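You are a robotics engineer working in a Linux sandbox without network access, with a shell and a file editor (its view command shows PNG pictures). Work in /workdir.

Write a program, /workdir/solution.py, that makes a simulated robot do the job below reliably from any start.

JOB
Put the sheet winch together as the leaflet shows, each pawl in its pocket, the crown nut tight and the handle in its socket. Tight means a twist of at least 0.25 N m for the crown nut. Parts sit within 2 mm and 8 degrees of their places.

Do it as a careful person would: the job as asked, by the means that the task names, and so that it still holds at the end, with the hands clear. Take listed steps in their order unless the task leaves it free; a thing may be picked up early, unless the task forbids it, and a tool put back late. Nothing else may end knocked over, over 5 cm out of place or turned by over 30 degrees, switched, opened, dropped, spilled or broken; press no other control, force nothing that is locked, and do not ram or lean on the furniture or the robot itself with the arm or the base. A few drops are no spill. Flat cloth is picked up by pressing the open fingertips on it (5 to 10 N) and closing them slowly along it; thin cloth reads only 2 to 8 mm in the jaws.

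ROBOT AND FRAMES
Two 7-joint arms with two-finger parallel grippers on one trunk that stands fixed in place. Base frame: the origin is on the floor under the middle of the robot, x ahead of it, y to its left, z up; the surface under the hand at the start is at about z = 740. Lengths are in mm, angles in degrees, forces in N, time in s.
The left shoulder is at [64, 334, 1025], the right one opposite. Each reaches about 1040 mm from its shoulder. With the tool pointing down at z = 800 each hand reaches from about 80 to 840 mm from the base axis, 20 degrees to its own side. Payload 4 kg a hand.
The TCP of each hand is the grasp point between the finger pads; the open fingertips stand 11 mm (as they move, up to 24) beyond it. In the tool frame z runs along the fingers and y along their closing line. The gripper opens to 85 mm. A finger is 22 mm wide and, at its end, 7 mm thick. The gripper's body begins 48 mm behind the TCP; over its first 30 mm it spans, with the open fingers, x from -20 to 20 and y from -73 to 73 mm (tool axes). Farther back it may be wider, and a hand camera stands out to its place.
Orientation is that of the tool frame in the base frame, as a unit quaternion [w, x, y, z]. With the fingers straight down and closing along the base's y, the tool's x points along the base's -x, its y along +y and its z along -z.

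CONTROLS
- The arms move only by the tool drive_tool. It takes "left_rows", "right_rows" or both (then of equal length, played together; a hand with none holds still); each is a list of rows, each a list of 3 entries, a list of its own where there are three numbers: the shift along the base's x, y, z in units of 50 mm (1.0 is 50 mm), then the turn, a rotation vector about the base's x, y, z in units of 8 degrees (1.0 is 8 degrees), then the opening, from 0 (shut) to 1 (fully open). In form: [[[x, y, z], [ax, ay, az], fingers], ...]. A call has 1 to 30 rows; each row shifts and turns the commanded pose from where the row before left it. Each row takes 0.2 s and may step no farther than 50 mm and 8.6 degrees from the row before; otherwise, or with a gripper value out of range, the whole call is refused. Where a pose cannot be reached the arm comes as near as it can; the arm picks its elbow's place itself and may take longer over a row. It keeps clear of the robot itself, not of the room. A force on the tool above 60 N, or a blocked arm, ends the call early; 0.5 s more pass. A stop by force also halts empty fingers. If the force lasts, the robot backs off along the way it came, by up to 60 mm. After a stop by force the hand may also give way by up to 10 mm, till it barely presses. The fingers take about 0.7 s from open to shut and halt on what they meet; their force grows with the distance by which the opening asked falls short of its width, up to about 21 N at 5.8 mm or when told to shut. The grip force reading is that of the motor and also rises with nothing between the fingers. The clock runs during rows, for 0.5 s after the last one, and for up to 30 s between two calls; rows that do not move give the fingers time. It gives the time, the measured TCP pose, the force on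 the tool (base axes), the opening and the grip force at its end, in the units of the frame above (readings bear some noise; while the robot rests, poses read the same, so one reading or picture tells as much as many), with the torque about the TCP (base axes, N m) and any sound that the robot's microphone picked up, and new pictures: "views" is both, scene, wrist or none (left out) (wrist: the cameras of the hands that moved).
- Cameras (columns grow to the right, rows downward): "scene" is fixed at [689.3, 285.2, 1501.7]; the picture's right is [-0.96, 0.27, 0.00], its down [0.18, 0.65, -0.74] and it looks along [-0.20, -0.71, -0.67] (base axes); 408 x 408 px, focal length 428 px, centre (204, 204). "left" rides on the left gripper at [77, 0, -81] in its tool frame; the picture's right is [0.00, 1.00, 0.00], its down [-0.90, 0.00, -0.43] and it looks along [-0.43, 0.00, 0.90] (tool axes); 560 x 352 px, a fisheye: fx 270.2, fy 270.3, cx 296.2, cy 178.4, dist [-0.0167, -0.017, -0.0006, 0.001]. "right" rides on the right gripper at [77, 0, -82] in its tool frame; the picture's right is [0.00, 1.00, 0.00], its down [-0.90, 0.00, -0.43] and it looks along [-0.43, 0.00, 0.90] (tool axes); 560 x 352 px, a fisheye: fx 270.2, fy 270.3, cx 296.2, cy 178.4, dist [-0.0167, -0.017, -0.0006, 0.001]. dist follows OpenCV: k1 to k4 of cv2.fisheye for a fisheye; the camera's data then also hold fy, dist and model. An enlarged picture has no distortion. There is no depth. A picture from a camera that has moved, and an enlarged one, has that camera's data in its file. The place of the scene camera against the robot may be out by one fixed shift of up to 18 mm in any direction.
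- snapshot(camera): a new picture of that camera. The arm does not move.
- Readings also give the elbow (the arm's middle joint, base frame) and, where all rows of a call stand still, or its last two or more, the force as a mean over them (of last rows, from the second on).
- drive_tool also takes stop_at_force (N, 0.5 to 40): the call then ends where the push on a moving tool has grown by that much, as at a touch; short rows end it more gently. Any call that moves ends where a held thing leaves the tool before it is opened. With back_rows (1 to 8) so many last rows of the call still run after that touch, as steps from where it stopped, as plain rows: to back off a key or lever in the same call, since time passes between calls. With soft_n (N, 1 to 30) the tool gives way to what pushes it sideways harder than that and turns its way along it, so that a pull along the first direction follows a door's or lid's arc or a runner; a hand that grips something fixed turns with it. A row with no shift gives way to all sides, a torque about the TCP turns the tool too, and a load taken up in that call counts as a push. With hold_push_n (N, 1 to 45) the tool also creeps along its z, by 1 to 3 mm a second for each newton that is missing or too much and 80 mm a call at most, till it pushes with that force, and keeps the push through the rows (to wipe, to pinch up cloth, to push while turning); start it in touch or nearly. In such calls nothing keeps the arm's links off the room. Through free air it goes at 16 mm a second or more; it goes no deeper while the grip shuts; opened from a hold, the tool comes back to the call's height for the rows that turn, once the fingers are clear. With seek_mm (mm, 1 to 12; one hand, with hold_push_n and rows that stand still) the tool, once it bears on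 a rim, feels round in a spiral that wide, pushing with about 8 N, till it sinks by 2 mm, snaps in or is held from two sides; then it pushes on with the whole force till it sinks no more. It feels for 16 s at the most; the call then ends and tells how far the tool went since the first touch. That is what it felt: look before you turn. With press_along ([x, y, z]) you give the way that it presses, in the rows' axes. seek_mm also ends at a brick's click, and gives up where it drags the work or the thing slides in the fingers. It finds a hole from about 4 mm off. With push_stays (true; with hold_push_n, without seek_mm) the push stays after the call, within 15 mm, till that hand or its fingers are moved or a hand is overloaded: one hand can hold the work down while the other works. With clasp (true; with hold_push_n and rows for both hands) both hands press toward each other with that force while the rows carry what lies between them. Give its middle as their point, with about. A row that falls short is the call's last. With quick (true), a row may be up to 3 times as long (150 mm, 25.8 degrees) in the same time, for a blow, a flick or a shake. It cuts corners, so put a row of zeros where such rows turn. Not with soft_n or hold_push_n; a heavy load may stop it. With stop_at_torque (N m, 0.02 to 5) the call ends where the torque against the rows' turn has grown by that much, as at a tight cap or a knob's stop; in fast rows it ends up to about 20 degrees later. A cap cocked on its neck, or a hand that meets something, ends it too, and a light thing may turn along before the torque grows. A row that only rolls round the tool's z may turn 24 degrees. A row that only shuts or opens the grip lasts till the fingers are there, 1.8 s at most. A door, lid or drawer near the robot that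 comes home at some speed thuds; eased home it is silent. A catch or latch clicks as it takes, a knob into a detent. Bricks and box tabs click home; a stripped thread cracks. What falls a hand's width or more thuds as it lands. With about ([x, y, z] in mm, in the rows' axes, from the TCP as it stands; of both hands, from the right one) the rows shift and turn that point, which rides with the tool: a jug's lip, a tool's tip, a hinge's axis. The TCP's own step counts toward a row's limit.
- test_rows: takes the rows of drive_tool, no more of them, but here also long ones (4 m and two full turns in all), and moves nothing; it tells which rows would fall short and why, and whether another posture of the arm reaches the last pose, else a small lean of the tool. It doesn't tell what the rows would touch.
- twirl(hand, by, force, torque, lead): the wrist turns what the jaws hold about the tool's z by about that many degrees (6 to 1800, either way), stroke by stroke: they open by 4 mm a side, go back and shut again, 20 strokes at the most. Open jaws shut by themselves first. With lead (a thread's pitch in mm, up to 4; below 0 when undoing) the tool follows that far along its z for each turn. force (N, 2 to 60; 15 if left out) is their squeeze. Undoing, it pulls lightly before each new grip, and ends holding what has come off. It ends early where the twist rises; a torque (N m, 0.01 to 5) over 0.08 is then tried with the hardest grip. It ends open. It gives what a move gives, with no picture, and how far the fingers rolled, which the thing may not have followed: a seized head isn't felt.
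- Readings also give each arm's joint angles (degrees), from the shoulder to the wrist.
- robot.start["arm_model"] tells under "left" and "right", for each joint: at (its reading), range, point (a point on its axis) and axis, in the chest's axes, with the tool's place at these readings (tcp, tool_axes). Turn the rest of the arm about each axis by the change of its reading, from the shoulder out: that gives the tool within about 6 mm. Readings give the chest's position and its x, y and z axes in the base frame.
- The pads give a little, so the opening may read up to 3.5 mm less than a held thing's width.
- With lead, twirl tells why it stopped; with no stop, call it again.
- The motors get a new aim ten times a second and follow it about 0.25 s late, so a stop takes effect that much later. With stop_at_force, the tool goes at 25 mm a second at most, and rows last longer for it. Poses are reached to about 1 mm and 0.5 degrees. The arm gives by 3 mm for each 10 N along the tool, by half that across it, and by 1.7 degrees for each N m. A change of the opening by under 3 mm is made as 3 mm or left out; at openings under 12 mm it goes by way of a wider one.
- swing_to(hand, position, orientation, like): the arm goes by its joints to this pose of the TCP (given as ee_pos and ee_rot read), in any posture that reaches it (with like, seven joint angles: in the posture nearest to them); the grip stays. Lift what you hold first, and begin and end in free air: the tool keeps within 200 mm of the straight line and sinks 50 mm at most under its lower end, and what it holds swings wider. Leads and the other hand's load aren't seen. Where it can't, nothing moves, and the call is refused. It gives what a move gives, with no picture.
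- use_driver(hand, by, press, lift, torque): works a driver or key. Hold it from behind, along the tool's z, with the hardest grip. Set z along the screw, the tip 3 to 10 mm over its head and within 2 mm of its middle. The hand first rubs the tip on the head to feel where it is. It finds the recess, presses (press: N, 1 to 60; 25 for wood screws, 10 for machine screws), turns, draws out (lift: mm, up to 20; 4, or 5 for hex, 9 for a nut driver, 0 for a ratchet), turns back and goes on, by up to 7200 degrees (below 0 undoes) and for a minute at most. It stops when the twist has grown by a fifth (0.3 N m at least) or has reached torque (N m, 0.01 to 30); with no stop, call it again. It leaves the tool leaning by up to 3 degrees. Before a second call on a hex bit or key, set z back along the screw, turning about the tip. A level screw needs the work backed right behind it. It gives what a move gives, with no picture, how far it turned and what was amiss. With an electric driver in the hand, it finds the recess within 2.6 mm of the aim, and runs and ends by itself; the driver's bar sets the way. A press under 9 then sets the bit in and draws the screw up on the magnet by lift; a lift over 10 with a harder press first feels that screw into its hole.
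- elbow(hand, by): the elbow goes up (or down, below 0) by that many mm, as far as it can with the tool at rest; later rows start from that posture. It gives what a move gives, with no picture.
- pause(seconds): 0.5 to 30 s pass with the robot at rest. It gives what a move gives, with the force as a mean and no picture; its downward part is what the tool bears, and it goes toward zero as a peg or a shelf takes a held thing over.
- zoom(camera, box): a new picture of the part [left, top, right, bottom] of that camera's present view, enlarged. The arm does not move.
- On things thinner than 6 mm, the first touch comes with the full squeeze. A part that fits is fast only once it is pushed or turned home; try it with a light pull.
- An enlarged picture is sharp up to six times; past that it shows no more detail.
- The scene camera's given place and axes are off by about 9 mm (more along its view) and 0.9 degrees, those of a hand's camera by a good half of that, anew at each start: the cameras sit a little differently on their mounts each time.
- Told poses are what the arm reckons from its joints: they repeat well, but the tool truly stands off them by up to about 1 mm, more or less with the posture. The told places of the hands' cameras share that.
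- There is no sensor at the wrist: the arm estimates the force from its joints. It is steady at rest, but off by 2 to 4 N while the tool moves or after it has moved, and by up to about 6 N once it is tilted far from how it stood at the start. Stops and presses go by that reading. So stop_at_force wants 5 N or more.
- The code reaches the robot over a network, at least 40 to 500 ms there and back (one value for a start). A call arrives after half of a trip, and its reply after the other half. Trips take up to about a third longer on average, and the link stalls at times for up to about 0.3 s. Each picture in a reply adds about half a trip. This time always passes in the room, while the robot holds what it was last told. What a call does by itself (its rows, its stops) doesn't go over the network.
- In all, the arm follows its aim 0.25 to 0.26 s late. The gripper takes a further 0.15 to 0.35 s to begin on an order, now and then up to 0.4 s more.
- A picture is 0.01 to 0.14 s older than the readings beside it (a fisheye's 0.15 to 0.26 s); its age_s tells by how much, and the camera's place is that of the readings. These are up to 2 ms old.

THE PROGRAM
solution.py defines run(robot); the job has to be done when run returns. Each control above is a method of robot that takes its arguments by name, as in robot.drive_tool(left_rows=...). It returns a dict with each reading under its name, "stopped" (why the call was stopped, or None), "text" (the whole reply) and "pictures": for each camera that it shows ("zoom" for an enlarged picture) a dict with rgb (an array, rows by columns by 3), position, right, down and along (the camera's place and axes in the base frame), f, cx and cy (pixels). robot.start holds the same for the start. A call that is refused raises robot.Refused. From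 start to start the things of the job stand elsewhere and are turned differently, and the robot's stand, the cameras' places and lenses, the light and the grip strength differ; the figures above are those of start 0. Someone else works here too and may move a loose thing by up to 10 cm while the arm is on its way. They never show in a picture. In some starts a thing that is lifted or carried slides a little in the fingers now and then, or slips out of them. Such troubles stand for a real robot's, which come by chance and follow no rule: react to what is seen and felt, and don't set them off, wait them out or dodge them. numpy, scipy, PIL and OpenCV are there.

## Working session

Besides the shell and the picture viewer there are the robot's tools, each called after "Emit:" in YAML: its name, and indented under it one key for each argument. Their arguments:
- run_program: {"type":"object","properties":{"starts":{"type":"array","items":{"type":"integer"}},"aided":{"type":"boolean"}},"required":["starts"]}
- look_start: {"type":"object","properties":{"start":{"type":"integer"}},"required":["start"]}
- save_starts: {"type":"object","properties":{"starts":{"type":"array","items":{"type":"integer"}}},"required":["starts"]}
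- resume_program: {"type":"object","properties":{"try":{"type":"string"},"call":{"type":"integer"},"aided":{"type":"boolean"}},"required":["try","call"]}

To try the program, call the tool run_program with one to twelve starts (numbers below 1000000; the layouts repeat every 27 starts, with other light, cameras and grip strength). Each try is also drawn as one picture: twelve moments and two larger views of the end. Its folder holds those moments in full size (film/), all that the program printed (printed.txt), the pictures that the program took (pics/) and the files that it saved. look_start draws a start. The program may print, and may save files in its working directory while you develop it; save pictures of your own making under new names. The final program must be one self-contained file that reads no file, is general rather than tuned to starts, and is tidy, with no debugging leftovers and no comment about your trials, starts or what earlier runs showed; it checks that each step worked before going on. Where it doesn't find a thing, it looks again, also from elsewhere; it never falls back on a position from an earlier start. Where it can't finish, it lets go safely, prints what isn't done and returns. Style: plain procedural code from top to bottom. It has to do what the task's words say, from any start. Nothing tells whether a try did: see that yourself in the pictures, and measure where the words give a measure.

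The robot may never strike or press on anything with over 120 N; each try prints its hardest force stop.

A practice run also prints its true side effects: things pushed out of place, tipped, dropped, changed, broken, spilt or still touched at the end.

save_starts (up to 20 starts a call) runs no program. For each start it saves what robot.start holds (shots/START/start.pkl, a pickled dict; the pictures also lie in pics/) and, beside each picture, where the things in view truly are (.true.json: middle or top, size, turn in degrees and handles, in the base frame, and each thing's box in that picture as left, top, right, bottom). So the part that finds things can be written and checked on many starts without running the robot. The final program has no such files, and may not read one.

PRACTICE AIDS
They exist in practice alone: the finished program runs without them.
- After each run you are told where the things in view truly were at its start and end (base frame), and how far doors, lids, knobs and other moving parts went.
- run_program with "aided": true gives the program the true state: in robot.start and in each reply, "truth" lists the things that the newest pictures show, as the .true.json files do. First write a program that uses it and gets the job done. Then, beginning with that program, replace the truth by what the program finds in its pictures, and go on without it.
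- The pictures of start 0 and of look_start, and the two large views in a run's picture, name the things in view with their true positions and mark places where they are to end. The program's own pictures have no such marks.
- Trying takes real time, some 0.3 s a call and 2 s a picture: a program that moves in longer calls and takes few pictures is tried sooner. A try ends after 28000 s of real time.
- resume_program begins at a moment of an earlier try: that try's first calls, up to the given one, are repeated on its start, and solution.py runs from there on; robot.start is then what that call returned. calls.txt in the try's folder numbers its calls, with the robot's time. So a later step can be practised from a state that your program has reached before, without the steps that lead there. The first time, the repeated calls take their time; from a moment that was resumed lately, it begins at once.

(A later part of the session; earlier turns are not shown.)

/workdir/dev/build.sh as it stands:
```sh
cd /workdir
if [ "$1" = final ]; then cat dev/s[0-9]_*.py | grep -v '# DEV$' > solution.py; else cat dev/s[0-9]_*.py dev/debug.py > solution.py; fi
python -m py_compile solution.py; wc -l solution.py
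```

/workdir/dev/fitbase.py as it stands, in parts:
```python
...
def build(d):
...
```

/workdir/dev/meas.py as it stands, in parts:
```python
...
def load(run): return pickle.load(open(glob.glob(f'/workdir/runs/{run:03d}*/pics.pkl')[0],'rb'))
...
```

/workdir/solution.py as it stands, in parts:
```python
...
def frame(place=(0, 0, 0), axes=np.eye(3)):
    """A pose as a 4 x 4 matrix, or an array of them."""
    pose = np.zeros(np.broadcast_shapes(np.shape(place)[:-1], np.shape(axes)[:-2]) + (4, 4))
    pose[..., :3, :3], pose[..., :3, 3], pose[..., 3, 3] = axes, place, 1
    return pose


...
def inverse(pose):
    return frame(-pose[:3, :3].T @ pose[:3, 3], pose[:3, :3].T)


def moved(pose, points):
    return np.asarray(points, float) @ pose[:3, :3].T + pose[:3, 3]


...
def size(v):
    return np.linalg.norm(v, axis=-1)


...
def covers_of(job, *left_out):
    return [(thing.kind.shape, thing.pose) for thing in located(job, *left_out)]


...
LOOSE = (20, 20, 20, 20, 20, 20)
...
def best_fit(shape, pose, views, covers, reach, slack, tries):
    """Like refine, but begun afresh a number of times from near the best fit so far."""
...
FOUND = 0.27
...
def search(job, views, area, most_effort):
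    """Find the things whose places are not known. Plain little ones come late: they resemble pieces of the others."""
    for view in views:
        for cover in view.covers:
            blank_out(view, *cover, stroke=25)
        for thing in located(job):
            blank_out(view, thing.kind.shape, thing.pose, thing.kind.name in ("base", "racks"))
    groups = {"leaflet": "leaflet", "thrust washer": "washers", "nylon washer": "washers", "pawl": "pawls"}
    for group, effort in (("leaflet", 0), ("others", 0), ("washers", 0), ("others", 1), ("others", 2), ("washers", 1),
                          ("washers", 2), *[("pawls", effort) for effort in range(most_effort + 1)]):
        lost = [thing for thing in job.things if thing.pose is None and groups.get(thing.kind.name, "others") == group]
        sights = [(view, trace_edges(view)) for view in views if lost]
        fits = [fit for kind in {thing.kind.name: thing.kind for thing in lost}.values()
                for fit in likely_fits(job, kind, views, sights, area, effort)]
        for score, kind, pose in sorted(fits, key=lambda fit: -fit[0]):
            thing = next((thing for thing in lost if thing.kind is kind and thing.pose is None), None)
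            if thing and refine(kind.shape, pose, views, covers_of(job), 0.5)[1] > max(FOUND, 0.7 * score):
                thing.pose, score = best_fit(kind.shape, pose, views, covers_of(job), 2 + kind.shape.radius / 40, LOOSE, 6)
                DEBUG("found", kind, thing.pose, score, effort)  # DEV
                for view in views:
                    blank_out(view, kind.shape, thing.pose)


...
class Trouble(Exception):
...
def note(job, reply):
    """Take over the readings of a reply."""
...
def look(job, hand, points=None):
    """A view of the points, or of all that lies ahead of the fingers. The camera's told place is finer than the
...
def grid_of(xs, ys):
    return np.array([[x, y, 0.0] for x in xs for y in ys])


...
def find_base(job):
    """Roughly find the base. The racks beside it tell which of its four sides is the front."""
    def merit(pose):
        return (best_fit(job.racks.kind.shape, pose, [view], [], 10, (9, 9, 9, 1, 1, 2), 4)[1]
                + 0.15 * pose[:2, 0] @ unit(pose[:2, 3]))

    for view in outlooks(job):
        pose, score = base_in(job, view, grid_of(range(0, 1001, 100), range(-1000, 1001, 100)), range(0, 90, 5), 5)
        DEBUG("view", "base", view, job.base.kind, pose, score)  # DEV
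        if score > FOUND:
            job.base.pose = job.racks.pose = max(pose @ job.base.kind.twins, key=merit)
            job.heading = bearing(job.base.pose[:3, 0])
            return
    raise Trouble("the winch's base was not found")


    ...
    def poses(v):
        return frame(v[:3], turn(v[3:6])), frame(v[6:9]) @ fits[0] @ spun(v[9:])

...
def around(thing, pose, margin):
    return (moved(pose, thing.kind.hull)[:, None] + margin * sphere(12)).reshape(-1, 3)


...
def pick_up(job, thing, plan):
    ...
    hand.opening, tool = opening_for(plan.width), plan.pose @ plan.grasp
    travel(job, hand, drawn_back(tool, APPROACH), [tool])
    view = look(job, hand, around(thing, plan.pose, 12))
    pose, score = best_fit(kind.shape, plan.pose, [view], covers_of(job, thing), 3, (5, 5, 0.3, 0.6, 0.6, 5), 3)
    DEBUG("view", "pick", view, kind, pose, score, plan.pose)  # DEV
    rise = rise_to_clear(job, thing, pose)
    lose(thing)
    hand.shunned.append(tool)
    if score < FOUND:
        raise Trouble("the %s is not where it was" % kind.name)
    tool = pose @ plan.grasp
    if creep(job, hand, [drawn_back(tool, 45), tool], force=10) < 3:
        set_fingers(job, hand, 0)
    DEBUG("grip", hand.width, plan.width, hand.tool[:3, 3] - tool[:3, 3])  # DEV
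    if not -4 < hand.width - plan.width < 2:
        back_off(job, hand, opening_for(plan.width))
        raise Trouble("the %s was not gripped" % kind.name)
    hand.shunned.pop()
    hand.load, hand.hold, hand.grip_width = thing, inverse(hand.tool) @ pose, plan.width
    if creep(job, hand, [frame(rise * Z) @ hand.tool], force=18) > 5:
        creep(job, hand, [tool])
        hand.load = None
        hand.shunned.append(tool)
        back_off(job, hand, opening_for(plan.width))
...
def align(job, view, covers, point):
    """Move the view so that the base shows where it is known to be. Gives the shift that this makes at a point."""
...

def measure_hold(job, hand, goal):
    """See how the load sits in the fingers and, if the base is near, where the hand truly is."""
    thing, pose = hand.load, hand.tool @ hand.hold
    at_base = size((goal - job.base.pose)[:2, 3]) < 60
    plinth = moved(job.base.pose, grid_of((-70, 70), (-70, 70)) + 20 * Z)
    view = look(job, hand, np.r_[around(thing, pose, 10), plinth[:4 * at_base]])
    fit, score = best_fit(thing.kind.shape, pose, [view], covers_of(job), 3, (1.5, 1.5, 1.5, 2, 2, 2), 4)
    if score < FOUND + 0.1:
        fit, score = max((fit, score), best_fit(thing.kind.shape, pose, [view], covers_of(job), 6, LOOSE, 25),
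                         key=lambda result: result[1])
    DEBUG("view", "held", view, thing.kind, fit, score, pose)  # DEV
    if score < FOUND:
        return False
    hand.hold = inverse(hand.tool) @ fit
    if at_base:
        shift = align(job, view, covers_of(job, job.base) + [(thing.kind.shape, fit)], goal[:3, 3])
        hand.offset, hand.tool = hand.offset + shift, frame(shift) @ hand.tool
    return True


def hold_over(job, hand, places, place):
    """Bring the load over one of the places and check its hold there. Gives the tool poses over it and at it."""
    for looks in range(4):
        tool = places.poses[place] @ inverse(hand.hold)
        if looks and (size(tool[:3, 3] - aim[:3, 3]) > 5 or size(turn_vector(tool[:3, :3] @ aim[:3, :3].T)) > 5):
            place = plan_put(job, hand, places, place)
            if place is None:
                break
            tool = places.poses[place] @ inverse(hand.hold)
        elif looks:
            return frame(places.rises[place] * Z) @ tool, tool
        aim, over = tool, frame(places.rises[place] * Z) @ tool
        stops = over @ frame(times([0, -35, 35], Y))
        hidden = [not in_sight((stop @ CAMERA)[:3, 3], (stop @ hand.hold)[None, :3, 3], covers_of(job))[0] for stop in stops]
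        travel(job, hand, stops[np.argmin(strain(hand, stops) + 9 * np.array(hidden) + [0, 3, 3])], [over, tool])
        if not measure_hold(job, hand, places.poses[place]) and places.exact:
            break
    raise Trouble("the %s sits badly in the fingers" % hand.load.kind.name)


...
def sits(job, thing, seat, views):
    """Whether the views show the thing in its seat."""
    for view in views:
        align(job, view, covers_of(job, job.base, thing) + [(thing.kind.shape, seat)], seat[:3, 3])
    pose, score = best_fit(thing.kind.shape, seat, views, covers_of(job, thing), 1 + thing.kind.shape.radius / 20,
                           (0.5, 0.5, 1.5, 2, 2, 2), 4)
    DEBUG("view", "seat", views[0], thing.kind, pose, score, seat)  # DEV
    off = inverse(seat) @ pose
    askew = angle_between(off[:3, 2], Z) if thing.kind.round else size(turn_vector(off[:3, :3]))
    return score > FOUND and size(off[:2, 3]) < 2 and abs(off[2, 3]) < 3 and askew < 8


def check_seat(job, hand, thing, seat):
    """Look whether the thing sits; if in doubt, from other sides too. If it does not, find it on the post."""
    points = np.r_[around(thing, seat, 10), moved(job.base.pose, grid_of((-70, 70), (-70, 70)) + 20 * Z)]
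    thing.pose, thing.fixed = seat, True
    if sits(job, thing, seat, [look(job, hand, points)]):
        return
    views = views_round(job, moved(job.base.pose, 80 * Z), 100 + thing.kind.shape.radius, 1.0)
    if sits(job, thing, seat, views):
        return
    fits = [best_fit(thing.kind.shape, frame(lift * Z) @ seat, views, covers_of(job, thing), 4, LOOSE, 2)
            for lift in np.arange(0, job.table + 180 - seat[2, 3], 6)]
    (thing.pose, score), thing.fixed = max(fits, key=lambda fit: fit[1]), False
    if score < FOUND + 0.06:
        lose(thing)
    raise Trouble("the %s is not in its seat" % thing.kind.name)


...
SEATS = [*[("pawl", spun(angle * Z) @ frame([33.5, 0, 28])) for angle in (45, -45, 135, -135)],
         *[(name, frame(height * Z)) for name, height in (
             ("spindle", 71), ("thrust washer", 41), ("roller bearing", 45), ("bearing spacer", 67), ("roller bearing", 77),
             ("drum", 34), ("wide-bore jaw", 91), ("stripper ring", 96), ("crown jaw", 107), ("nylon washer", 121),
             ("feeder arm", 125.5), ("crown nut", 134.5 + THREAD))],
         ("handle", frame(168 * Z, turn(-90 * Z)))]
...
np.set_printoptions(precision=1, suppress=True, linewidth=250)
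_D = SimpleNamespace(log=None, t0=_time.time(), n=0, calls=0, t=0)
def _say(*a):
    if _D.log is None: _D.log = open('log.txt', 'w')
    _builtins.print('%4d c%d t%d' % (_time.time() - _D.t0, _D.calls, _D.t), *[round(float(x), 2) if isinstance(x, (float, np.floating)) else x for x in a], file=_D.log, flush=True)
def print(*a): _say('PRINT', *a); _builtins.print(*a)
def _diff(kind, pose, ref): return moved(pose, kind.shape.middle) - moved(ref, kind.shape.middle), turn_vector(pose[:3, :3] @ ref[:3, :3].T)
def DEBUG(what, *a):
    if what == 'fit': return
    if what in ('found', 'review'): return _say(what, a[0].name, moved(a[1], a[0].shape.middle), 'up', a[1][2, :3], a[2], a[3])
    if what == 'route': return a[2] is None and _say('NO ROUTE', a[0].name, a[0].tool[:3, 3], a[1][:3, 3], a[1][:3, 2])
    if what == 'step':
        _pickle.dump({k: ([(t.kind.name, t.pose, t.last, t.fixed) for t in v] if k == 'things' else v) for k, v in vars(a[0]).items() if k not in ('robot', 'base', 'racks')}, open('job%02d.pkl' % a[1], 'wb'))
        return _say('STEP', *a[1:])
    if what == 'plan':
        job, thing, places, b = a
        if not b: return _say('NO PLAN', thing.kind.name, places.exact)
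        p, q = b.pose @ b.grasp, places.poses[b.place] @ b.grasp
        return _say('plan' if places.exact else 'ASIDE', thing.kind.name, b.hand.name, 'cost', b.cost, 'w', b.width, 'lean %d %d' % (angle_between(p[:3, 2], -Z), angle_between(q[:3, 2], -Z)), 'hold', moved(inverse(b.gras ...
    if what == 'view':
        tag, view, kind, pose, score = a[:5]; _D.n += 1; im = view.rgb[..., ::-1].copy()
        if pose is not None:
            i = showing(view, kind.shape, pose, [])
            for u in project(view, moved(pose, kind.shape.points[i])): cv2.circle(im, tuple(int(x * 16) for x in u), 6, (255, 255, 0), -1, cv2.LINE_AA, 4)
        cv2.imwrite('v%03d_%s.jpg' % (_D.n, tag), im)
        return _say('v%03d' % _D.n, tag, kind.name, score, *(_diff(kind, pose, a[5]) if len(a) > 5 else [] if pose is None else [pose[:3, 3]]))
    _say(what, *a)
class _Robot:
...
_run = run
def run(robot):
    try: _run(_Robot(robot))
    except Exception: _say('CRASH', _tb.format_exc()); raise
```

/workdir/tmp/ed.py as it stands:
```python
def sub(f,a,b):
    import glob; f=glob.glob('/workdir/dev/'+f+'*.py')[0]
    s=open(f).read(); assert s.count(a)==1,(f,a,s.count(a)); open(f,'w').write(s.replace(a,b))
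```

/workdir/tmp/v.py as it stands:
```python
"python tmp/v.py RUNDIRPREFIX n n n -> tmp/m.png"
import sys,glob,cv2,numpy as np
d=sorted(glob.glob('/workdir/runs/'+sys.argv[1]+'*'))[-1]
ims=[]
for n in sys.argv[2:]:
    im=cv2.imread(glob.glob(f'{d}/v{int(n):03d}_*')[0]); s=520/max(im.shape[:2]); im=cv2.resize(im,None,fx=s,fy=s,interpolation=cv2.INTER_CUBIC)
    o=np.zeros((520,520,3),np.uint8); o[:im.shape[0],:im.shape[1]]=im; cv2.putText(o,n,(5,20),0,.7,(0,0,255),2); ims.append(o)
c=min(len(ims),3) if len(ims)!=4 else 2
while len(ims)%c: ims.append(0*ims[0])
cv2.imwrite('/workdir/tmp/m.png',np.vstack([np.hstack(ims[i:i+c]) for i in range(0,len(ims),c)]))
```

View /workdir/tmp/m.png

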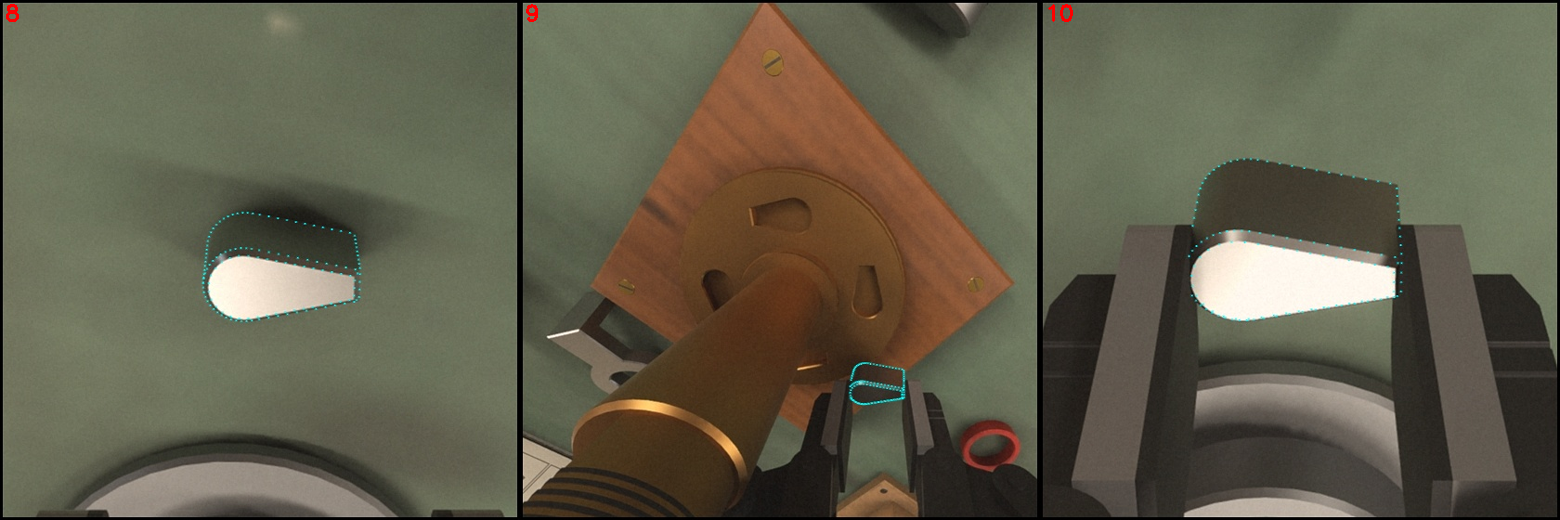

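```bash
cd /workdir && python - <<'E'
exec(open('tmp/ed.py').read())
sub('s8','''    at_base = size((goal - job.base.pose)[:2, 3]) < 60
    plinth = moved(job.base.pose, grid_of((-70, 70), (-70, 70)) + 20 * Z)
    view = look(job, hand, np.r_[around(thing, pose, 10), plinth[:4 * at_base]])
''','''    view = look(job, hand, around(thing, pose, 10))
''')
sub('s8','''def measure_hold(job, hand, goal):
    """See how the load sits in the fingers and, if the base is near, where the hand truly is."""
''','''def true_up(job, hand, covers):
    """See from the base where the hand truly is."""
    view = look(job, hand, moved(job.base.pose, grid_of((-70, 70), (-70, 70)) + 20 * Z))
    shift = align(job, view, covers_of(job, job.base) + covers, hand.tool[:3, 3])
    hand.offset, hand.tool = hand.offset + shift, frame(shift) @ hand.tool


def measure_hold(job, hand):
    """See how the load sits in the fingers. Tells whether it shows at all."""
''')
sub('s8','''    if score < FOUND + 0.1:
        fit, score = max((fit, score), best_fit(thing.kind.shape, pose, [view], covers_of(job), 6, LOOSE, 25),
                         key=lambda result: result[1])
''','''    if score < FOUND + 0.15:
        shifted, better = best_fit(thing.kind.shape, pose, [view], covers_of(job), 6, LOOSE, 25)
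        if better > max(score + 0.04, FOUND):
            fit, score = shifted, better
''')
sub('s8','''    if score < FOUND:
        return False
    hand.hold = inverse(hand.tool) @ fit
    if at_base:
        shift = align(job, view, covers_of(job, job.base) + [(thing.kind.shape, fit)], goal[:3, 3])
        hand.offset, hand.tool = hand.offset + shift, frame(shift) @ hand.tool
    return True
''','''    if score > FOUND:
        hand.hold = inverse(hand.tool) @ fit
    return score > FOUND / 2
''')
sub('s8','''        if not measure_hold(job, hand, places.poses[place]) and places.exact:
            break
''','''        if not measure_hold(job, hand) and places.exact:
            break
        if places.exact:
            true_up(job, hand, [(hand.load.kind.shape, hand.tool @ hand.hold)])
''')
sub('s8','''    for view in views:
        align(job, view, covers_of(job, job.base, thing) + [(thing.kind.shape, seat)], seat[:3, 3])
    pose, score = best_fit(thing.kind.shape, seat, views,''','''    pose, score = best_fit(thing.kind.shape, seat, views,''')
sub('s8','''    points = np.r_[around(thing, seat, 10), moved(job.base.pose, grid_of((-70, 70), (-70, 70)) + 20 * Z)]
''','')
sub('s8','[look(job, hand, points)]','[look(job, hand, around(thing, seat, 10))]')
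sub('s8','''radius, 1.0)
''','''radius, 1.0)
    for view in views:
        align(job, view, covers_of(job, job.base), seat[:3, 3])
''')
sub('debug','def print(*a): _say(\'PRINT\', *a); _builtins.print(*a)','''def print(*a):
    _say('PRINT', *a); _builtins.print(*a); _D.troubles += 1
    if _D.troubles > LIMIT: raise KeyboardInterrupt
LIMIT, RESUME = 8, None''')
sub('debug','calls=0, t=0)','calls=0, t=0, troubles=0, first=0)')
sub('debug',"open('job%02d.pkl' % a[1], 'wb'))\n        return _say('STEP', *a[1:])","open('job%02d.pkl' % (a[1] + _D.first), 'wb'))\n        return _say('STEP', a[1] + _D.first, a[2])")
sub('debug','''    try: _run(_Robot(robot))
''','''    global persist
    if RESUME:
        import base64; n, state = RESUME[0], _pickle.loads(base64.b64decode(RESUME[1])); real, skip = persist, [1, 2, 3]; _D.first, _D.calls = n, RESUME[2]
        def persist(job, *a):
            if not skip: return real(job, *a)
            if skip.pop() == 1:
                for t, (_, t.pose, t.last, t.fixed) in zip(job.things, state.pop('things')): pass
                vars(job).update(state); note(job, robot.start); SEATS[:] = SEATS[n:]
            return True
    try: _run(_Robot(robot))
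    except KeyboardInterrupt: _builtins.print('gave up (dev limit)')
''')
E
cat > dev/resume.py <<'E'
"python dev/resume.py RUN_start STEP : builds a solution.py that goes on from that step; prints the call number"
import sys,glob,base64,os,pickle,numpy as np
d=sorted(glob.glob('/workdir/runs/'+sys.argv[1]+'*'))[-1]; n=int(sys.argv[2]); os.system('sh /workdir/dev/build.sh')
c=int([l for l in open(d+'/log.txt') if ' STEP %d '%n in l][0].split()[1][1:])
s=pickle.load(open(d+'/job%02d.pkl'%n,'rb'))
for h in s['hands']: h.lens=dict(h.lens,rgb=np.zeros(h.lens['rgb'].shape[:2]+(0,)))
open('/workdir/solution.py','a').write('RESUME = (%d, %r, %d)\n'%(n,base64.b64encode(pickle.dumps(s)),c)); print(os.path.basename(d),'call',c)
E
sh dev/build.sh; head -5 runs/017_start32/calls.txt; sed -n 94,98p runs/017_start32/calls.txt | cut -c1-100
```

```text
1652 solution.py
1 0.3 s test_rows
2 6.9 s drive_tool
3 8.2 s drive_tool
4 8.4 s test_rows
5 15.1 s drive_tool
94 84.5 s zoom
95 84.6 s zoom
96 84.7 s zoom
97 114.8 s test_rows
98 118.6 s drive_tool
```

Emit:
run_program:
  starts: [32,31]

```text
start 32: the program ran to its end; ended at 1682 s after 1191 calls; force stops 0; side effects: none; picture: runs/018_start32/film.png
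truly, at the start (base frame, mm): pawl middle [476.0, 185.0, 747.0], turned 157.0 degrees; pawl middle [554.0, 113.0, 747.0], turned -163.0 degrees; pawl middle [563.0, 210.0, 747.0], turned -110.0 degrees; pawl middle [777.0, 401.0, 747.0], turned 7.0 degrees; winch spindle middle [770.0, -180.0, 796.0], turned -90.0 degrees; thrust washer middle [760.0, 333.0, 759.0], turned -92.0 degrees; roller bearing middle [498.0, 251.0, 751.0], turned -10.0 degrees; bearing spacer middle [655.0, 139.0, 745.0], turned 122.0 degrees; roller bearing middle [815.0, 19.0, 751.0], turned 71.0 degrees; winch drum middle [553.0, 368.0, 768.0], turned 74.0 degrees; wide-bore jaw middle [480.0, 100.0, 748.0], turned 165.0 degrees; stripper ring middle [539.0, -310.0, 745.0], turned 8.0 degrees; crown jaw middle [598.0, -429.0, 747.0], turned -143.0 degrees; nylon washer middle [760.0, 245.0, 759.0], turned -90.0 degrees; feeder arm middle [757.0, -75.0, 745.0], turned -33.0 degrees; winch handle middle [516.0, -137.0, 754.0], turned 101.0 degrees
truly, at the end (base frame, mm): pawl middle [626.0, -7.0, 776.0], turned 136.0 degrees; pawl middle [673.0, -6.0, 776.0], turned 45.0 degrees; pawl middle [674.0, -54.0, 776.0], turned -45.0 degrees; pawl middle [627.0, -54.0, 776.0], turned -135.0 degrees; winch spindle middle [650.0, -30.0, 860.0], turned -178.0 degrees; thrust washer middle [650.0, -30.0, 783.0], turned 143.0 degrees; roller bearing middle [650.0, -30.0, 828.0], turned -133.0 degrees; bearing spacer middle [650.0, -30.0, 812.0], turned -104.0 degrees; winch drum middle [650.0, -30.0, 802.0], turned 104.0 degrees; wide-bore jaw middle [650.0, -30.0, 839.0], turned 145.0 degrees; stripper ring middle [650.0, -30.0, 841.0], turned 53.0 degrees; crown jaw middle [650.0, -30.0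, 854.0], turned -103.0 degrees; nylon washer middle [650.0, -31.0, 863.0], turned -148.0 degrees; feeder arm middle [638.0, -30.0, 857.0], turned -91.0 degrees; winch handle middle [576.0, -54.0, 937.0], turned -163.0 degrees; crown nut middle [650.0, -30.0, 880.0], turned -90.0 degrees
Trying again: the handle is not in its seat
Trying again: no handle was found
Trying again: no handle was found
Trying again: no handle was found
Trying again: no handle was found
Trying again: no handle was found
Trying again: no handle was found
Trying again: no handle was found
Trying again: no handle was found
gave up (dev limit)

start 31: the program ran to its end; ended at 617 s after 401 calls; force stops 0; side effects: none; picture: runs/018_start31/film.png
truly, at the start (base frame, mm): pawl middle [621.0, 203.0, 747.0], turned 111.0 degrees; pawl middle [526.0, 74.0, 747.0], turned 86.0 degrees; pawl middle [665.0, 184.0, 747.0], turned -162.0 degrees; pawl middle [574.0, 232.0, 747.0], turned -142.0 degrees; winch spindle middle [770.0, -230.0, 796.0], turned -90.0 degrees; thrust washer middle [763.0, 283.0, 759.0], turned -93.0 degrees; roller bearing middle [657.0, -178.0, 751.0], turned 114.0 degrees; bearing spacer middle [890.0, 326.0, 745.0], turned -164.0 degrees; roller bearing middle [918.0, 219.0, 751.0], turned 123.0 degrees; winch drum middle [620.0, 330.0, 768.0], turned -60.0 degrees; wide-bore jaw middle [836.0, -77.0, 748.0], turned -8.0 degrees; stripper ring middle [501.0, -183.0, 745.0], turned -158.0 degrees; crown jaw middle [535.0, -396.0, 747.0], turned -174.0 degrees; nylon washer middle [760.0, 195.0, 759.0], turned -90.0 degrees; feeder arm middle [612.0, 51.0, 745.0], turned -177.0 degrees; winch handle middle [586.0, -336.0, 781.0], turned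 126.0 degrees
truly, at the end (base frame, mm): pawl middle [621.0, 203.0, 747.0], turned 111.0 degrees; pawl middle [509.0, -12.0, 745.0], turned 69.0 degrees; pawl middle [665.0, 184.0, 747.0], turned -162.0 degrees; pawl middle [574.0, 232.0, 747.0], turned -142.0 degrees; winch spindle middle [770.0, -230.0, 796.0], turned -90.0 degrees; thrust washer middle [763.0, 283.0, 759.0], turned -93.0 degrees; roller bearing middle [657.0, -178.0, 751.0], turned 114.0 degrees; bearing spacer middle [890.0, 326.0, 745.0], turned -164.0 degrees; roller bearing middle [918.0, 219.0, 751.0], turned 123.0 degrees; winch drum middle [620.0, 330.0, 768.0], turned -60.0 degrees; wide-bore jaw middle [836.0, -77.0, 748.0], turned -8.0 degrees; stripper ring middle [501.0, -183.0, 745.0], turned -158.0 degrees; crown jaw middle [535.0, -396.0, 747.0], turned -174.0 degrees; nylon washer middle [760.0, 195.0, 759.0], turned -90.0 degrees; feeder arm middle [612.0, 51.0, 745.0], turned -177.0 degrees; winch handle middle [586.0, -336.0, 781.0], turned 126.0 degrees
Trying again: the pawl slipped out of the fingers
Trying again: there is no way to take hold of the pawl
Trying again: there is no way to take hold of the pawl
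Trying again: there is no way to take hold of the pawl
Trying again: there is no way to take hold of the pawl
Trying again: there is no way to take hold of the pawl
Trying again: there is no way to take hold of the pawl
Trying again: there is no way to take hold of the pawl
Trying again: there is no way to take hold of the pawl
gave up (dev limit)
```

```bash
cd /workdir; grep -v -E "review|found|calibrate| pick " runs/018_start32/log.txt | sed 's/  */ /g; s/\[ /[/g' | cut -d' ' -f3,5- | cut -c1-130 | awk '/no handle was/{exit} {print}' | head -190
```

```text
c7 call swing_to None
c11 v001 base base 0.38 [634.2 -16.5 747.9]
c15 call elbow None
c21 mount [1.6 4.9 -3.2] [0.2 -0.5 -0. ] [650.4 -31.1 739.4] 0.17
c64 mount [-0. -5.7 -3. ] [0.3 -0.5 0.1] [650.3 -29.2 740.8] 0.21
c96 STEP 0 pawl
c96 plan pawl left cost 4.97 w 23.0 lean 1 0 hold [4. 0. 24.2] at [550.5 110.9 771.5] to [674.1 -7.4 767.4] [-0. -0. 1.]
c101 grip 22.8 23.0 [-0.4 0.7 0.1]
c106 v009 held pawl 0.43 [1.8 -0.5 -0.9] [-0.1 0.8 0.2]
c107 align [-1.3 0.2 -1.1] 0.29
c108 lowered [0.7 0.1 0.4]
c108 lowered [0.7 0.1 0.4]
c111 v010 seat pawl 0.0 [0. 0. 0.] [0. 0. 0.]
c118 call elbow None
c124 align [-0.1 0. -0.1] 0.53
c124 align [-0.2 -0.1 -0.3] 0.45
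c124 align [0.3 -0.1 0.5] 0.66
c124 v011 seat pawl 0.51 [-0.8 -0.1 -0.2] [-1. 0.7 -0.2]
c124 STEP 1 pawl
c124 plan pawl right cost 7.25 w 23.0 lean 14 14 hold [0. 0. 26.2] at [561. 202.5 772.4] to [674.1 -54.8 767.4] [0. -0. 1.]
c129 grip 22.8 23.0 [0.4 -0.5 -0.1]
c133 v013 held pawl 0.46 [-0.3 2. -1. ] [-1. 0.4 0.7]
c134 align [-0.3 -0.4 0. ] 0.64
c135 lowered [-0.2 0.5 0.5]
c135 lowered [-0.2 0.5 0.5]
c138 v014 seat pawl 0.69 [0.2 -0.4 0. ] [0.4 0.6 -0.1]
c138 STEP 2 pawl
c138 plan pawl right cost 4.29 w 23.0 lean 1 0 hold [4. 0. 24.2] at [472.2 184.6 771.5] to [626.7 -7.4 767.4] [-0. 0. 1.]
c143 grip 22.8 23.0 [-0.5 -0.8 0.7]
c147 v016 held pawl 0.67 [-1.5 0.7 -2.2] [-0.5 1.6 0.9]
c148 align [-0.1 0.2 0.1] 0.49
c149 lowered [-0.7 -0.1 0.7]
c149 lowered [-0.7 -0.1 0.7]
c152 v017 seat pawl 0.0 [0. 0. 0.] [0. 0. 0.]
c161 align [0.5 0.2 -0. ] 0.52
c161 align [0.7 0.3 0. ] 0.47
c161 align [0.7 0.3 -0.1] 0.62
c161 v018 seat pawl 0.45 [-0.3 -0.3 -0.2] [0.3 0.1 0.3]
c161 STEP 3 pawl
c161 NO PLAN pawl True
c161 ASIDE pawl left cost 9.25 w 23.0 lean 3 5 hold [0. 0. 22.7] at [775. 399.5 769.4] to [519.9 -6. 739.4] [0. 0. 1.]
c168 grip 22.8 23.0 [0.1 0.6 0.5]
c173 v020 held pawl 0.47 [0.9 -1. 0.4] [-0.9 0.5 0.6]
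c182 call elbow None
c199 plan pawl right cost 4.64 w 23.0 lean 1 0 hold [4. 0. 24.2] at [520. -10.4 770.4] to [626.7 -54.8 767.4] [0. 0. 1.]
c202 call swing_to None
c207 grip 22.8 23.0 [-0.4 -0.6 0.7]
c209 call elbow None
c212 v022 held pawl 0.6 [-1.4 -0.1 -2.1] [-1.1 -0.6 0. ]
c213 align [0.6 0.1 0.1] 0.53
c214 lowered [-0. -0.2 0.6]
c214 lowered [-0. -0.2 0.6]
c217 v023 seat pawl 0.0 [0. 0. 0.] [0. 0. 0.]
c226 align [-0.3 -0. -0.1] 0.54
c226 align [-0.3 0.9 -0.3] 0.42
c226 align [-0.9 -0.3 0.2] 0.65
c226 v024 seat pawl 0.48 [-0.3 -0.3 -0. ] [-1.7 1.5 -0.1]
c226 STEP 4 spindle
c226 plan spindle right cost 1.99 w 20.0 lean 10 10 hold [-6.5 0. 58.3] at [766.7 -182.5 854.2] to [650.4 -31.1 810.4] [-0. 0. 1.]
c231 grip 20.0 20.0 [-0.3 0.5 0.6]
c235 v026 held spindle 0.53 [0.2 1. 1.5] [-0.7 0.3 0.1]
c236 align [-0.3 -0.2 -0.3] 0.59
c237 lowered [0.2 0.5 1. ]
c237 lowered [0.2 0.5 1. ]
c240 v027 seat spindle 0.65 [0.1 0. -0.1] [-0.1 -0.1 -0. ]
c240 STEP 5 thrust washer
c240 plan thrust washer left cost 8.09 w 51.0 lean 47 45 hold [7. 0. 16.5] at [752.4 328.9 774.7] to [650.4 -31.1 783.4] [-0. -0. 
c243 call swing_to None
c249 grip 50.4 51.0 [-0.4 -0.5 0.6]
c254 v029 held thrust washer 0.33 [-0.6 0.5 0.4] [0.1 0.2 0. ]
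c255 align [0.6 1.2 -0.1] 0.5
c257 lowered [-0.5 0. -0.9]
c257 lowered [-0.5 0. -0.9]
c260 v030 seat thrust washer 0.44 [0.1 1.3 -0.2] [0.2 -0. 0.1]
c260 STEP 6 roller bearing
c260 plan roller bearing left cost 4.25 w 41.0 lean 43 44 hold [-7. 0. 21.1] at [811.6 27.2 770.2] to [650.4 -31.1 784.4] [0. 0. 1
c266 grip 39.6 41.0 [0.7 0.1 0.1]
c268 call elbow None
c272 v032 held roller bearing 0.46 [-1.3 0.5 0.4] [-0.9 1. 0.2]
c273 align [0.4 -0.3 -0.6] 0.42
c275 lowered [-0.1 -0.1 -1.4]
c275 lowered [-0.1 -0.1 -1.4]
c278 v033 seat roller bearing 0.42 [-0.2 -0.4 -1.2] [-0.5 0. -0. ]
c278 STEP 7 bearing spacer
c278 plan bearing spacer left cost 7.11 w 39.0 lean 29 29 hold [7. 0. 21.3] at [656.2 141.8 766. ] to [650.4 -31.1 822.4] [0. 0. 1
c279 call elbow None
c284 grip 38.0 39.0 [1. -0.3 -0.3]
c289 v035 held bearing spacer 0.52 [-0.1 0.1 -0.3] [-0. 0.1 0. ]
c290 align [-1.3 0.1 0.8] 0.39
c292 lowered [0. -0.2 -0.8]
c292 lowered [0. -0.2 -0.8]
c295 v036 seat bearing spacer 0.67 [0.1 0.3 -0.4] [-0.2 0.2 0.1]
c295 STEP 8 roller bearing
c295 plan roller bearing left cost 3.11 w 41.0 lean 28 29 hold [0. 0. 22.6] at [508.6 245. 770.6] to [650.4 -31.1 819.4] [0. 0. 1.
c296 call elbow None
c301 grip 40.0 41.0 [0.1 0.4 0.6]
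c306 v038 held roller bearing 0.45 [0.2 -0.8 0.3] [0.3 -0.5 -0.6]
c307 align [-0. -0.1 0. ] 0.41
c309 lowered [0.2 0.1 0.9]
c309 lowered [0.2 0.1 0.9]
c312 v039 seat roller bearing 0.59 [0.7 0.2 -0.8] [-0.2 0.1 -0.2]
c312 STEP 9 drum
c312 plan drum left cost 2.16 w 58.0 lean 29 30 hold [3.5 0. 25.6] at [558.2 375.1 791.4] to [650.4 -31.1 773.4] [0. 0. 1.]
c318 grip 56.4 58.0 [0.6 -0.1 0. ]
c322 v041 held drum 0.5 [-0.2 0.2 -0.1] [-0.1 0. -0.2]
c323 align [1.1 0.4 0.3] 0.47
c325 lowered [-0.4 -0.2 2. ]
c325 lowered [-0.4 -0.2 2. ]
c328 v042 seat drum 0.51 [-0.1 -0. 0.3] [-0.8 0. 0.1]
c328 STEP 10 wide-bore jaw
c328 plan wide-bore jaw right cost 3.47 w 52.0 lean 0 0 hold [0. 0. 18.8] at [479.7 98.4 765.5] to [650.4 -31.1 838.4] [-0. -0. 1.
c335 grip 52.0 52.0 [-0.6 -0.1 1.1]
c337 call elbow None
c340 v044 held wide-bore jaw 0.49 [-0.4 0.6 0.8] [-0.3 -0.1 0.8]
c341 align [0.1 0.1 -0.3] 0.53
c342 lowered [-0.3 0.4 -0.6]
c342 lowered [-0.3 0.4 -0.6]
c345 v045 seat wide-bore jaw 0.62 [0.1 0.2 -0.8] [0.1 -0.3 -0.1]
c345 STEP 11 stripper ring
c345 plan stripper ring right cost 4.27 w 59.6 lean 0 0 hold [0. 0. 16.2] at [539.3 -310.9 761.1] to [650.4 -31.1 843.4] [-0. -0. 
c350 grip 59.2 59.6 [0.6 -0.9 0.1]
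c354 v047 held stripper ring 0.66 [-0.1 0. -0.2] [-0.1 0.1 0.9]
c355 align [0.1 -0.1 0.2] 0.54
c356 lowered [0.3 -0.1 0. ]
c356 lowered [0.3 -0.1 0. ]
c359 v048 seat stripper ring 0.79 [0.5 -0.1 -0.3] [-0.1 0. 0.7]
c359 STEP 12 crown jaw
c359 plan crown jaw right cost 3.17 w 50.0 lean 0 0 hold [0. 0. 20.7] at [597.9 -429.6 766.5] to [650.4 -31.1 846.4] [0. 0. 1.]
c364 grip 48.8 50.0 [-0. 0.2 0.2]
c368 v050 held crown jaw 0.43 [-0.8 0.2 -0.2] [0.3 -0.1 -0.8]
c369 align [0.1 0.1 -0.1] 0.53
c370 lowered [-0.1 0. 1.1]
c370 lowered [-0.1 0. 1.1]
c373 v051 seat crown jaw 0.55 [-0.1 0.2 -0.6] [-0.2 0.1 -0.4]
c373 STEP 13 nylon washer
c373 plan nylon washer left cost 7.48 w 48.0 lean 7 7 hold [-7. 0. 18.5] at [763.3 244.3 777.4] to [650.4 -31.1 863.4] [-0. 0. 1.]
c380 grip 48.0 48.0 [0.3 0.4 0.4]
c384 v053 held nylon washer 0.65 [0.6 0.6 -0.2] [0.6 -0.3 0.2]
c385 align [-0. -1.7 0.2] 0.46
c386 lowered [-0.1 -0.5 -0.1]
c386 lowered [-0.1 -0.5 -0.1]
c389 v054 seat nylon washer 0.74 [0.2 -0.8 -0.2] [0.5 0.4 0.8]
c389 STEP 14 feeder arm
c389 plan feeder arm right cost 5.74 w 18.0 lean 7 30 hold [13.4 0. 42.7] at [747. -92.5 784.8] to [650.4 -31.1 864.9] [0. -0. 1.]
c396 grip 18.0 18.0 [-0.9 -0.1 -0.5]
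c400 v056 held feeder arm 0.61 [0.6 1. 0.1] [-0.4 -0.1 -0.3]
c401 align [-0.4 -0.1 -0.2] 0.27
c402 lowered [0.4 -0.2 0.5]
c402 lowered [0.4 -0.2 0.5]
c405 v057 seat feeder arm 0.62 [0.2 0.9 1.2] [3.3 -2.9 0.6]
c405 STEP 15 crown nut
c405 plan crown nut right cost 3.37 w 44.6 lean 0 0 hold [0. 0. 19.1] at [490.6 -175.5 763.5] to [650.4 -31.1 879.9] [-0. -0. 1.]
c410 grip 44.0 44.6 [0.6 -0.9 -0. ]
c414 v059 held crown nut 0.57 [-0. -0.8 0.2] [-0.3 0. -0.1]
c415 align [-0.1 0.1 0. ] 0.52
c416 call drive_tool stopped in row 16 (right hand): the force on the tool changed by as much as was asked; the commanded pose now
c416 lowered [0. -0.2 -0.5]
c416 lowered [0. -0.2 -0.5]
c419 v060 seat crown nut 0.64 [-0.2 -0.2 -1.2] [-0.2 0.3 9.6]
c423 twirl None [-0.3 -0.5 -1.2] : [378.8, -181.0, 1255.0]
[0.0, 1024.7]
[[1.0, 0.0], [0.0, 1.0, 0.0], [0.0, 0.0, 1.0]]
720.0

c424 twirl None [-0.4 0. -3.4] : [378.0, -177.8, 1253.9]
[0.0, 1024.7]
[[1.0, 0.0], [0.0, 1.0, 0.0], [0.0, 0.0, 1.0]]
720.0

c425 call twirl the twist at the wrist rose to the torque asked for
c425 twirl the twist at the wrist rose to the torque asked for [-0.3 0.2 -3.2] : [374.9, -173.0, 1255.1]
[0.0, 1024.7]
[[1.0, 0.0], [0.0, 1.0, 0.0], [0.0, 0.0, 1.0]]
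1.0

twist the wrist rose to the torque asked for
c428 v061 seat crown nut 0.69 [-0.2 -0.1 -0.9] [0.3 -0.2 -7.2]
c428 STEP 16 handle
c428 plan handle right cost 4.67 w 11.0 lean 29 90 hold [20.3 26.5 12.3] at [541.1 -121.2 772.3] to [650.4 -31.1 907.4] [0. 0. 1.]
c433 grip 10.8 11.0 [0.5 0. 0.4]
c438 v063 held handle 0.46 [-1.2 0.8 -0.8] [0.3 0.3 0.4]
c439 align [0.5 -0. -0.2] 0.23
c440 lowered [0.8 -0.4 0.2]
c440 lowered [0.8 -0.4 0.2]
c443 v064 seat handle 0.12 [-3.1 3. -4.4] [2.9 2.2 -0.6]
c444 call elbow None
c454 align [-0.1 -0.2 -0.6] 0.32
c454 align [0.2 0.3 -0.5] 0.32
c454 align [0.6 0.4 -0.5] 0.28
c454 v065 seat handle 0.1 [-4.6 0.2 2.3] [-1.4 -0.3 -1.7]
```

View /workdir/runs/018_start32/film.png

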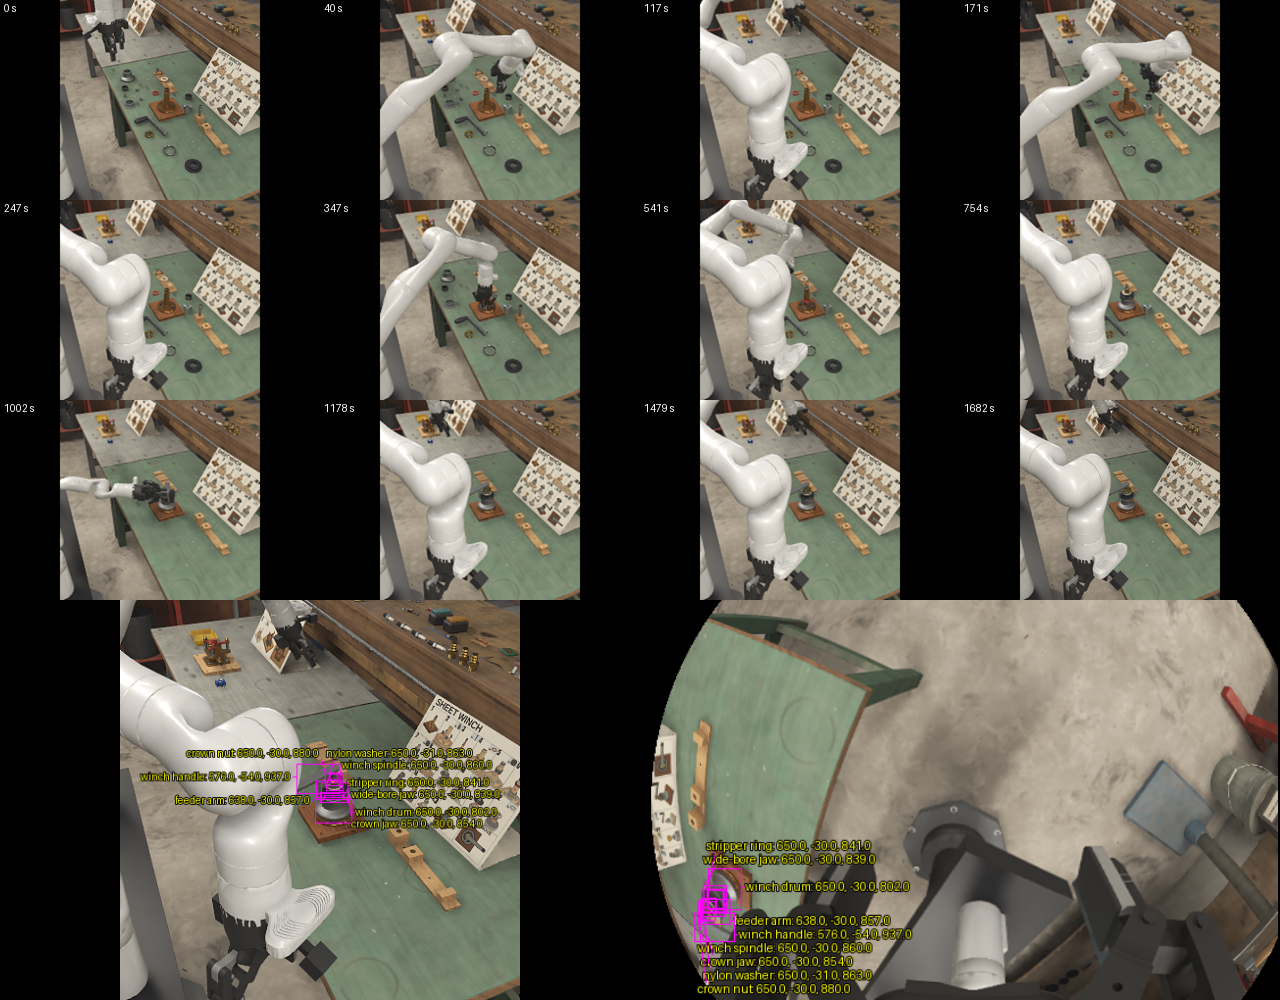

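```bash
cd /workdir && python tmp/v.py 018_start32 63 64 65; cat > tmp/lg.sh <<'E'
# usage: lg.sh RUN_start [pattern to drop]
grep -v -E "${2:-review|found|calibrate| pick |align|lowered|elbow None|swing_to None| grip }" $(ls -d /workdir/runs/$1* | tail -1)/log.txt | sed 's/  */ /g; s/\[ /[/g; s/^ //' | cut -d' ' -f2,4- | cut -c1-135
E
sh tmp/lg.sh 018_start31 "review|calibrate|align" | grep -v -E "found [^p]" | head -50
```

```text
c1 call elbow None
c11 v001 base base 0.48 [647.2 -68.4 721.7]
c20 mount [1.5 -1.9 3. ] [0.1 -0.3 -0.2] [649.3 -81.3 740. ] 0.32
c21 call elbow None
c64 mount [0.5 -6.4 -1.3] [-0.2 -0.1 -0.1] [650.3 -81. 740. ] 0.34
c96 found pawl [525.2 73. 747. ] up [-0. 0. 1.] 0.44 0
c96 found pawl [664.1 183. 746.8] up [-0. -0. 1.] 0.39 0
c96 found pawl [573.3 230. 748.2] up [0.1 0. 1. ] 0.31 0
c96 STEP 0 pawl
c96 NO PLAN pawl True
c96 NO PLAN pawl True
c96 NO PLAN pawl True
c96 ASIDE pawl left cost 7.8 w 12.0 lean 0 0 hold [-5.5 0. 21.5] at [530.7 72.9 768.5] to [519.5 -31.4 740. ] [0. 0. 1.]
c99 v008 pick pawl 0.59 [-0.1 -0.3 0. ] [-0. -0. 0.1]
c101 grip 12.2 12.0 [-0.3 -0.1 0.7]
c105 v009 held pawl 0.62 [-0. 0.7 -0.3] [0.1 -0.6 1. ]
c111 call swing_to None
c115 call elbow None
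c132 found pawl [620.7 201.3 747. ] up [-0.2 0. 1. ] 0.33 1
c132 NO PLAN pawl True
c132 NO PLAN pawl True
c132 NO PLAN pawl True
c132 ASIDE pawl left cost 7.92 w 12.0 lean 2 5 hold [-5.5 0. 23.5] at [520.7 -37.9 769.8] to [519.7 68.6 740. ] [0. 0. 1.]
c135 v010 pick pawl 0.57 [-0.8 -1.7 2.3] [0.2 -0.1 -1.3]
c137 grip 12.2 12.0 [-0.3 -0. 0.1]
c141 v011 held pawl 0.61 [0.6 1.5 -1.7] [2.6 -1.4 -0.3]
c153 found pawl [573.8 230. 747.1] up [0. 0. 1.] 0.35 0
c159 call elbow None
c165 NO PLAN pawl True
c165 NO PLAN pawl True
c165 NO PLAN pawl True
c165 ASIDE pawl right cost 7.71 w 12.0 lean 1 0 hold [5.5 0. 21.5] at [519.8 63.9 768.4] to [519.4 -56.4 740. ] [0. 0. 1.]
c168 v012 pick pawl 0.64 [1.4 -0.2 0. ] [-0. 0.3 -1.1]
c170 grip 12.2 12.0 [-0.4 -0.1 0.2]
c173 call drive_tool stopped in row 7 (right hand): the held thing left the tool; the commanded pose is now the measured one heard: thu
c173 PRINT Trying again: the pawl slipped out of the fingers
c184 found pawl [509. -10.7 744.8] up [0.9 -0.4 0.1] 0.37 0
c193 found pawl [620.2 202.6 746.3] up [0. -0. 1.] 0.45 0
c202 NO PLAN pawl True
c202 NO PLAN pawl True
c202 NO PLAN pawl True
c202 NO PLAN pawl False
c202 PRINT Trying again: there is no way to take hold of the pawl
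c237 call swing_to None
c269 found pawl [664.1 183.2 746.9] up [0. -0. 1.] 0.37 0
c269 NO PLAN pawl True
c269 NO PLAN pawl True
c269 NO PLAN pawl True
c269 NO PLAN pawl True
c269 NO PLAN pawl False
```

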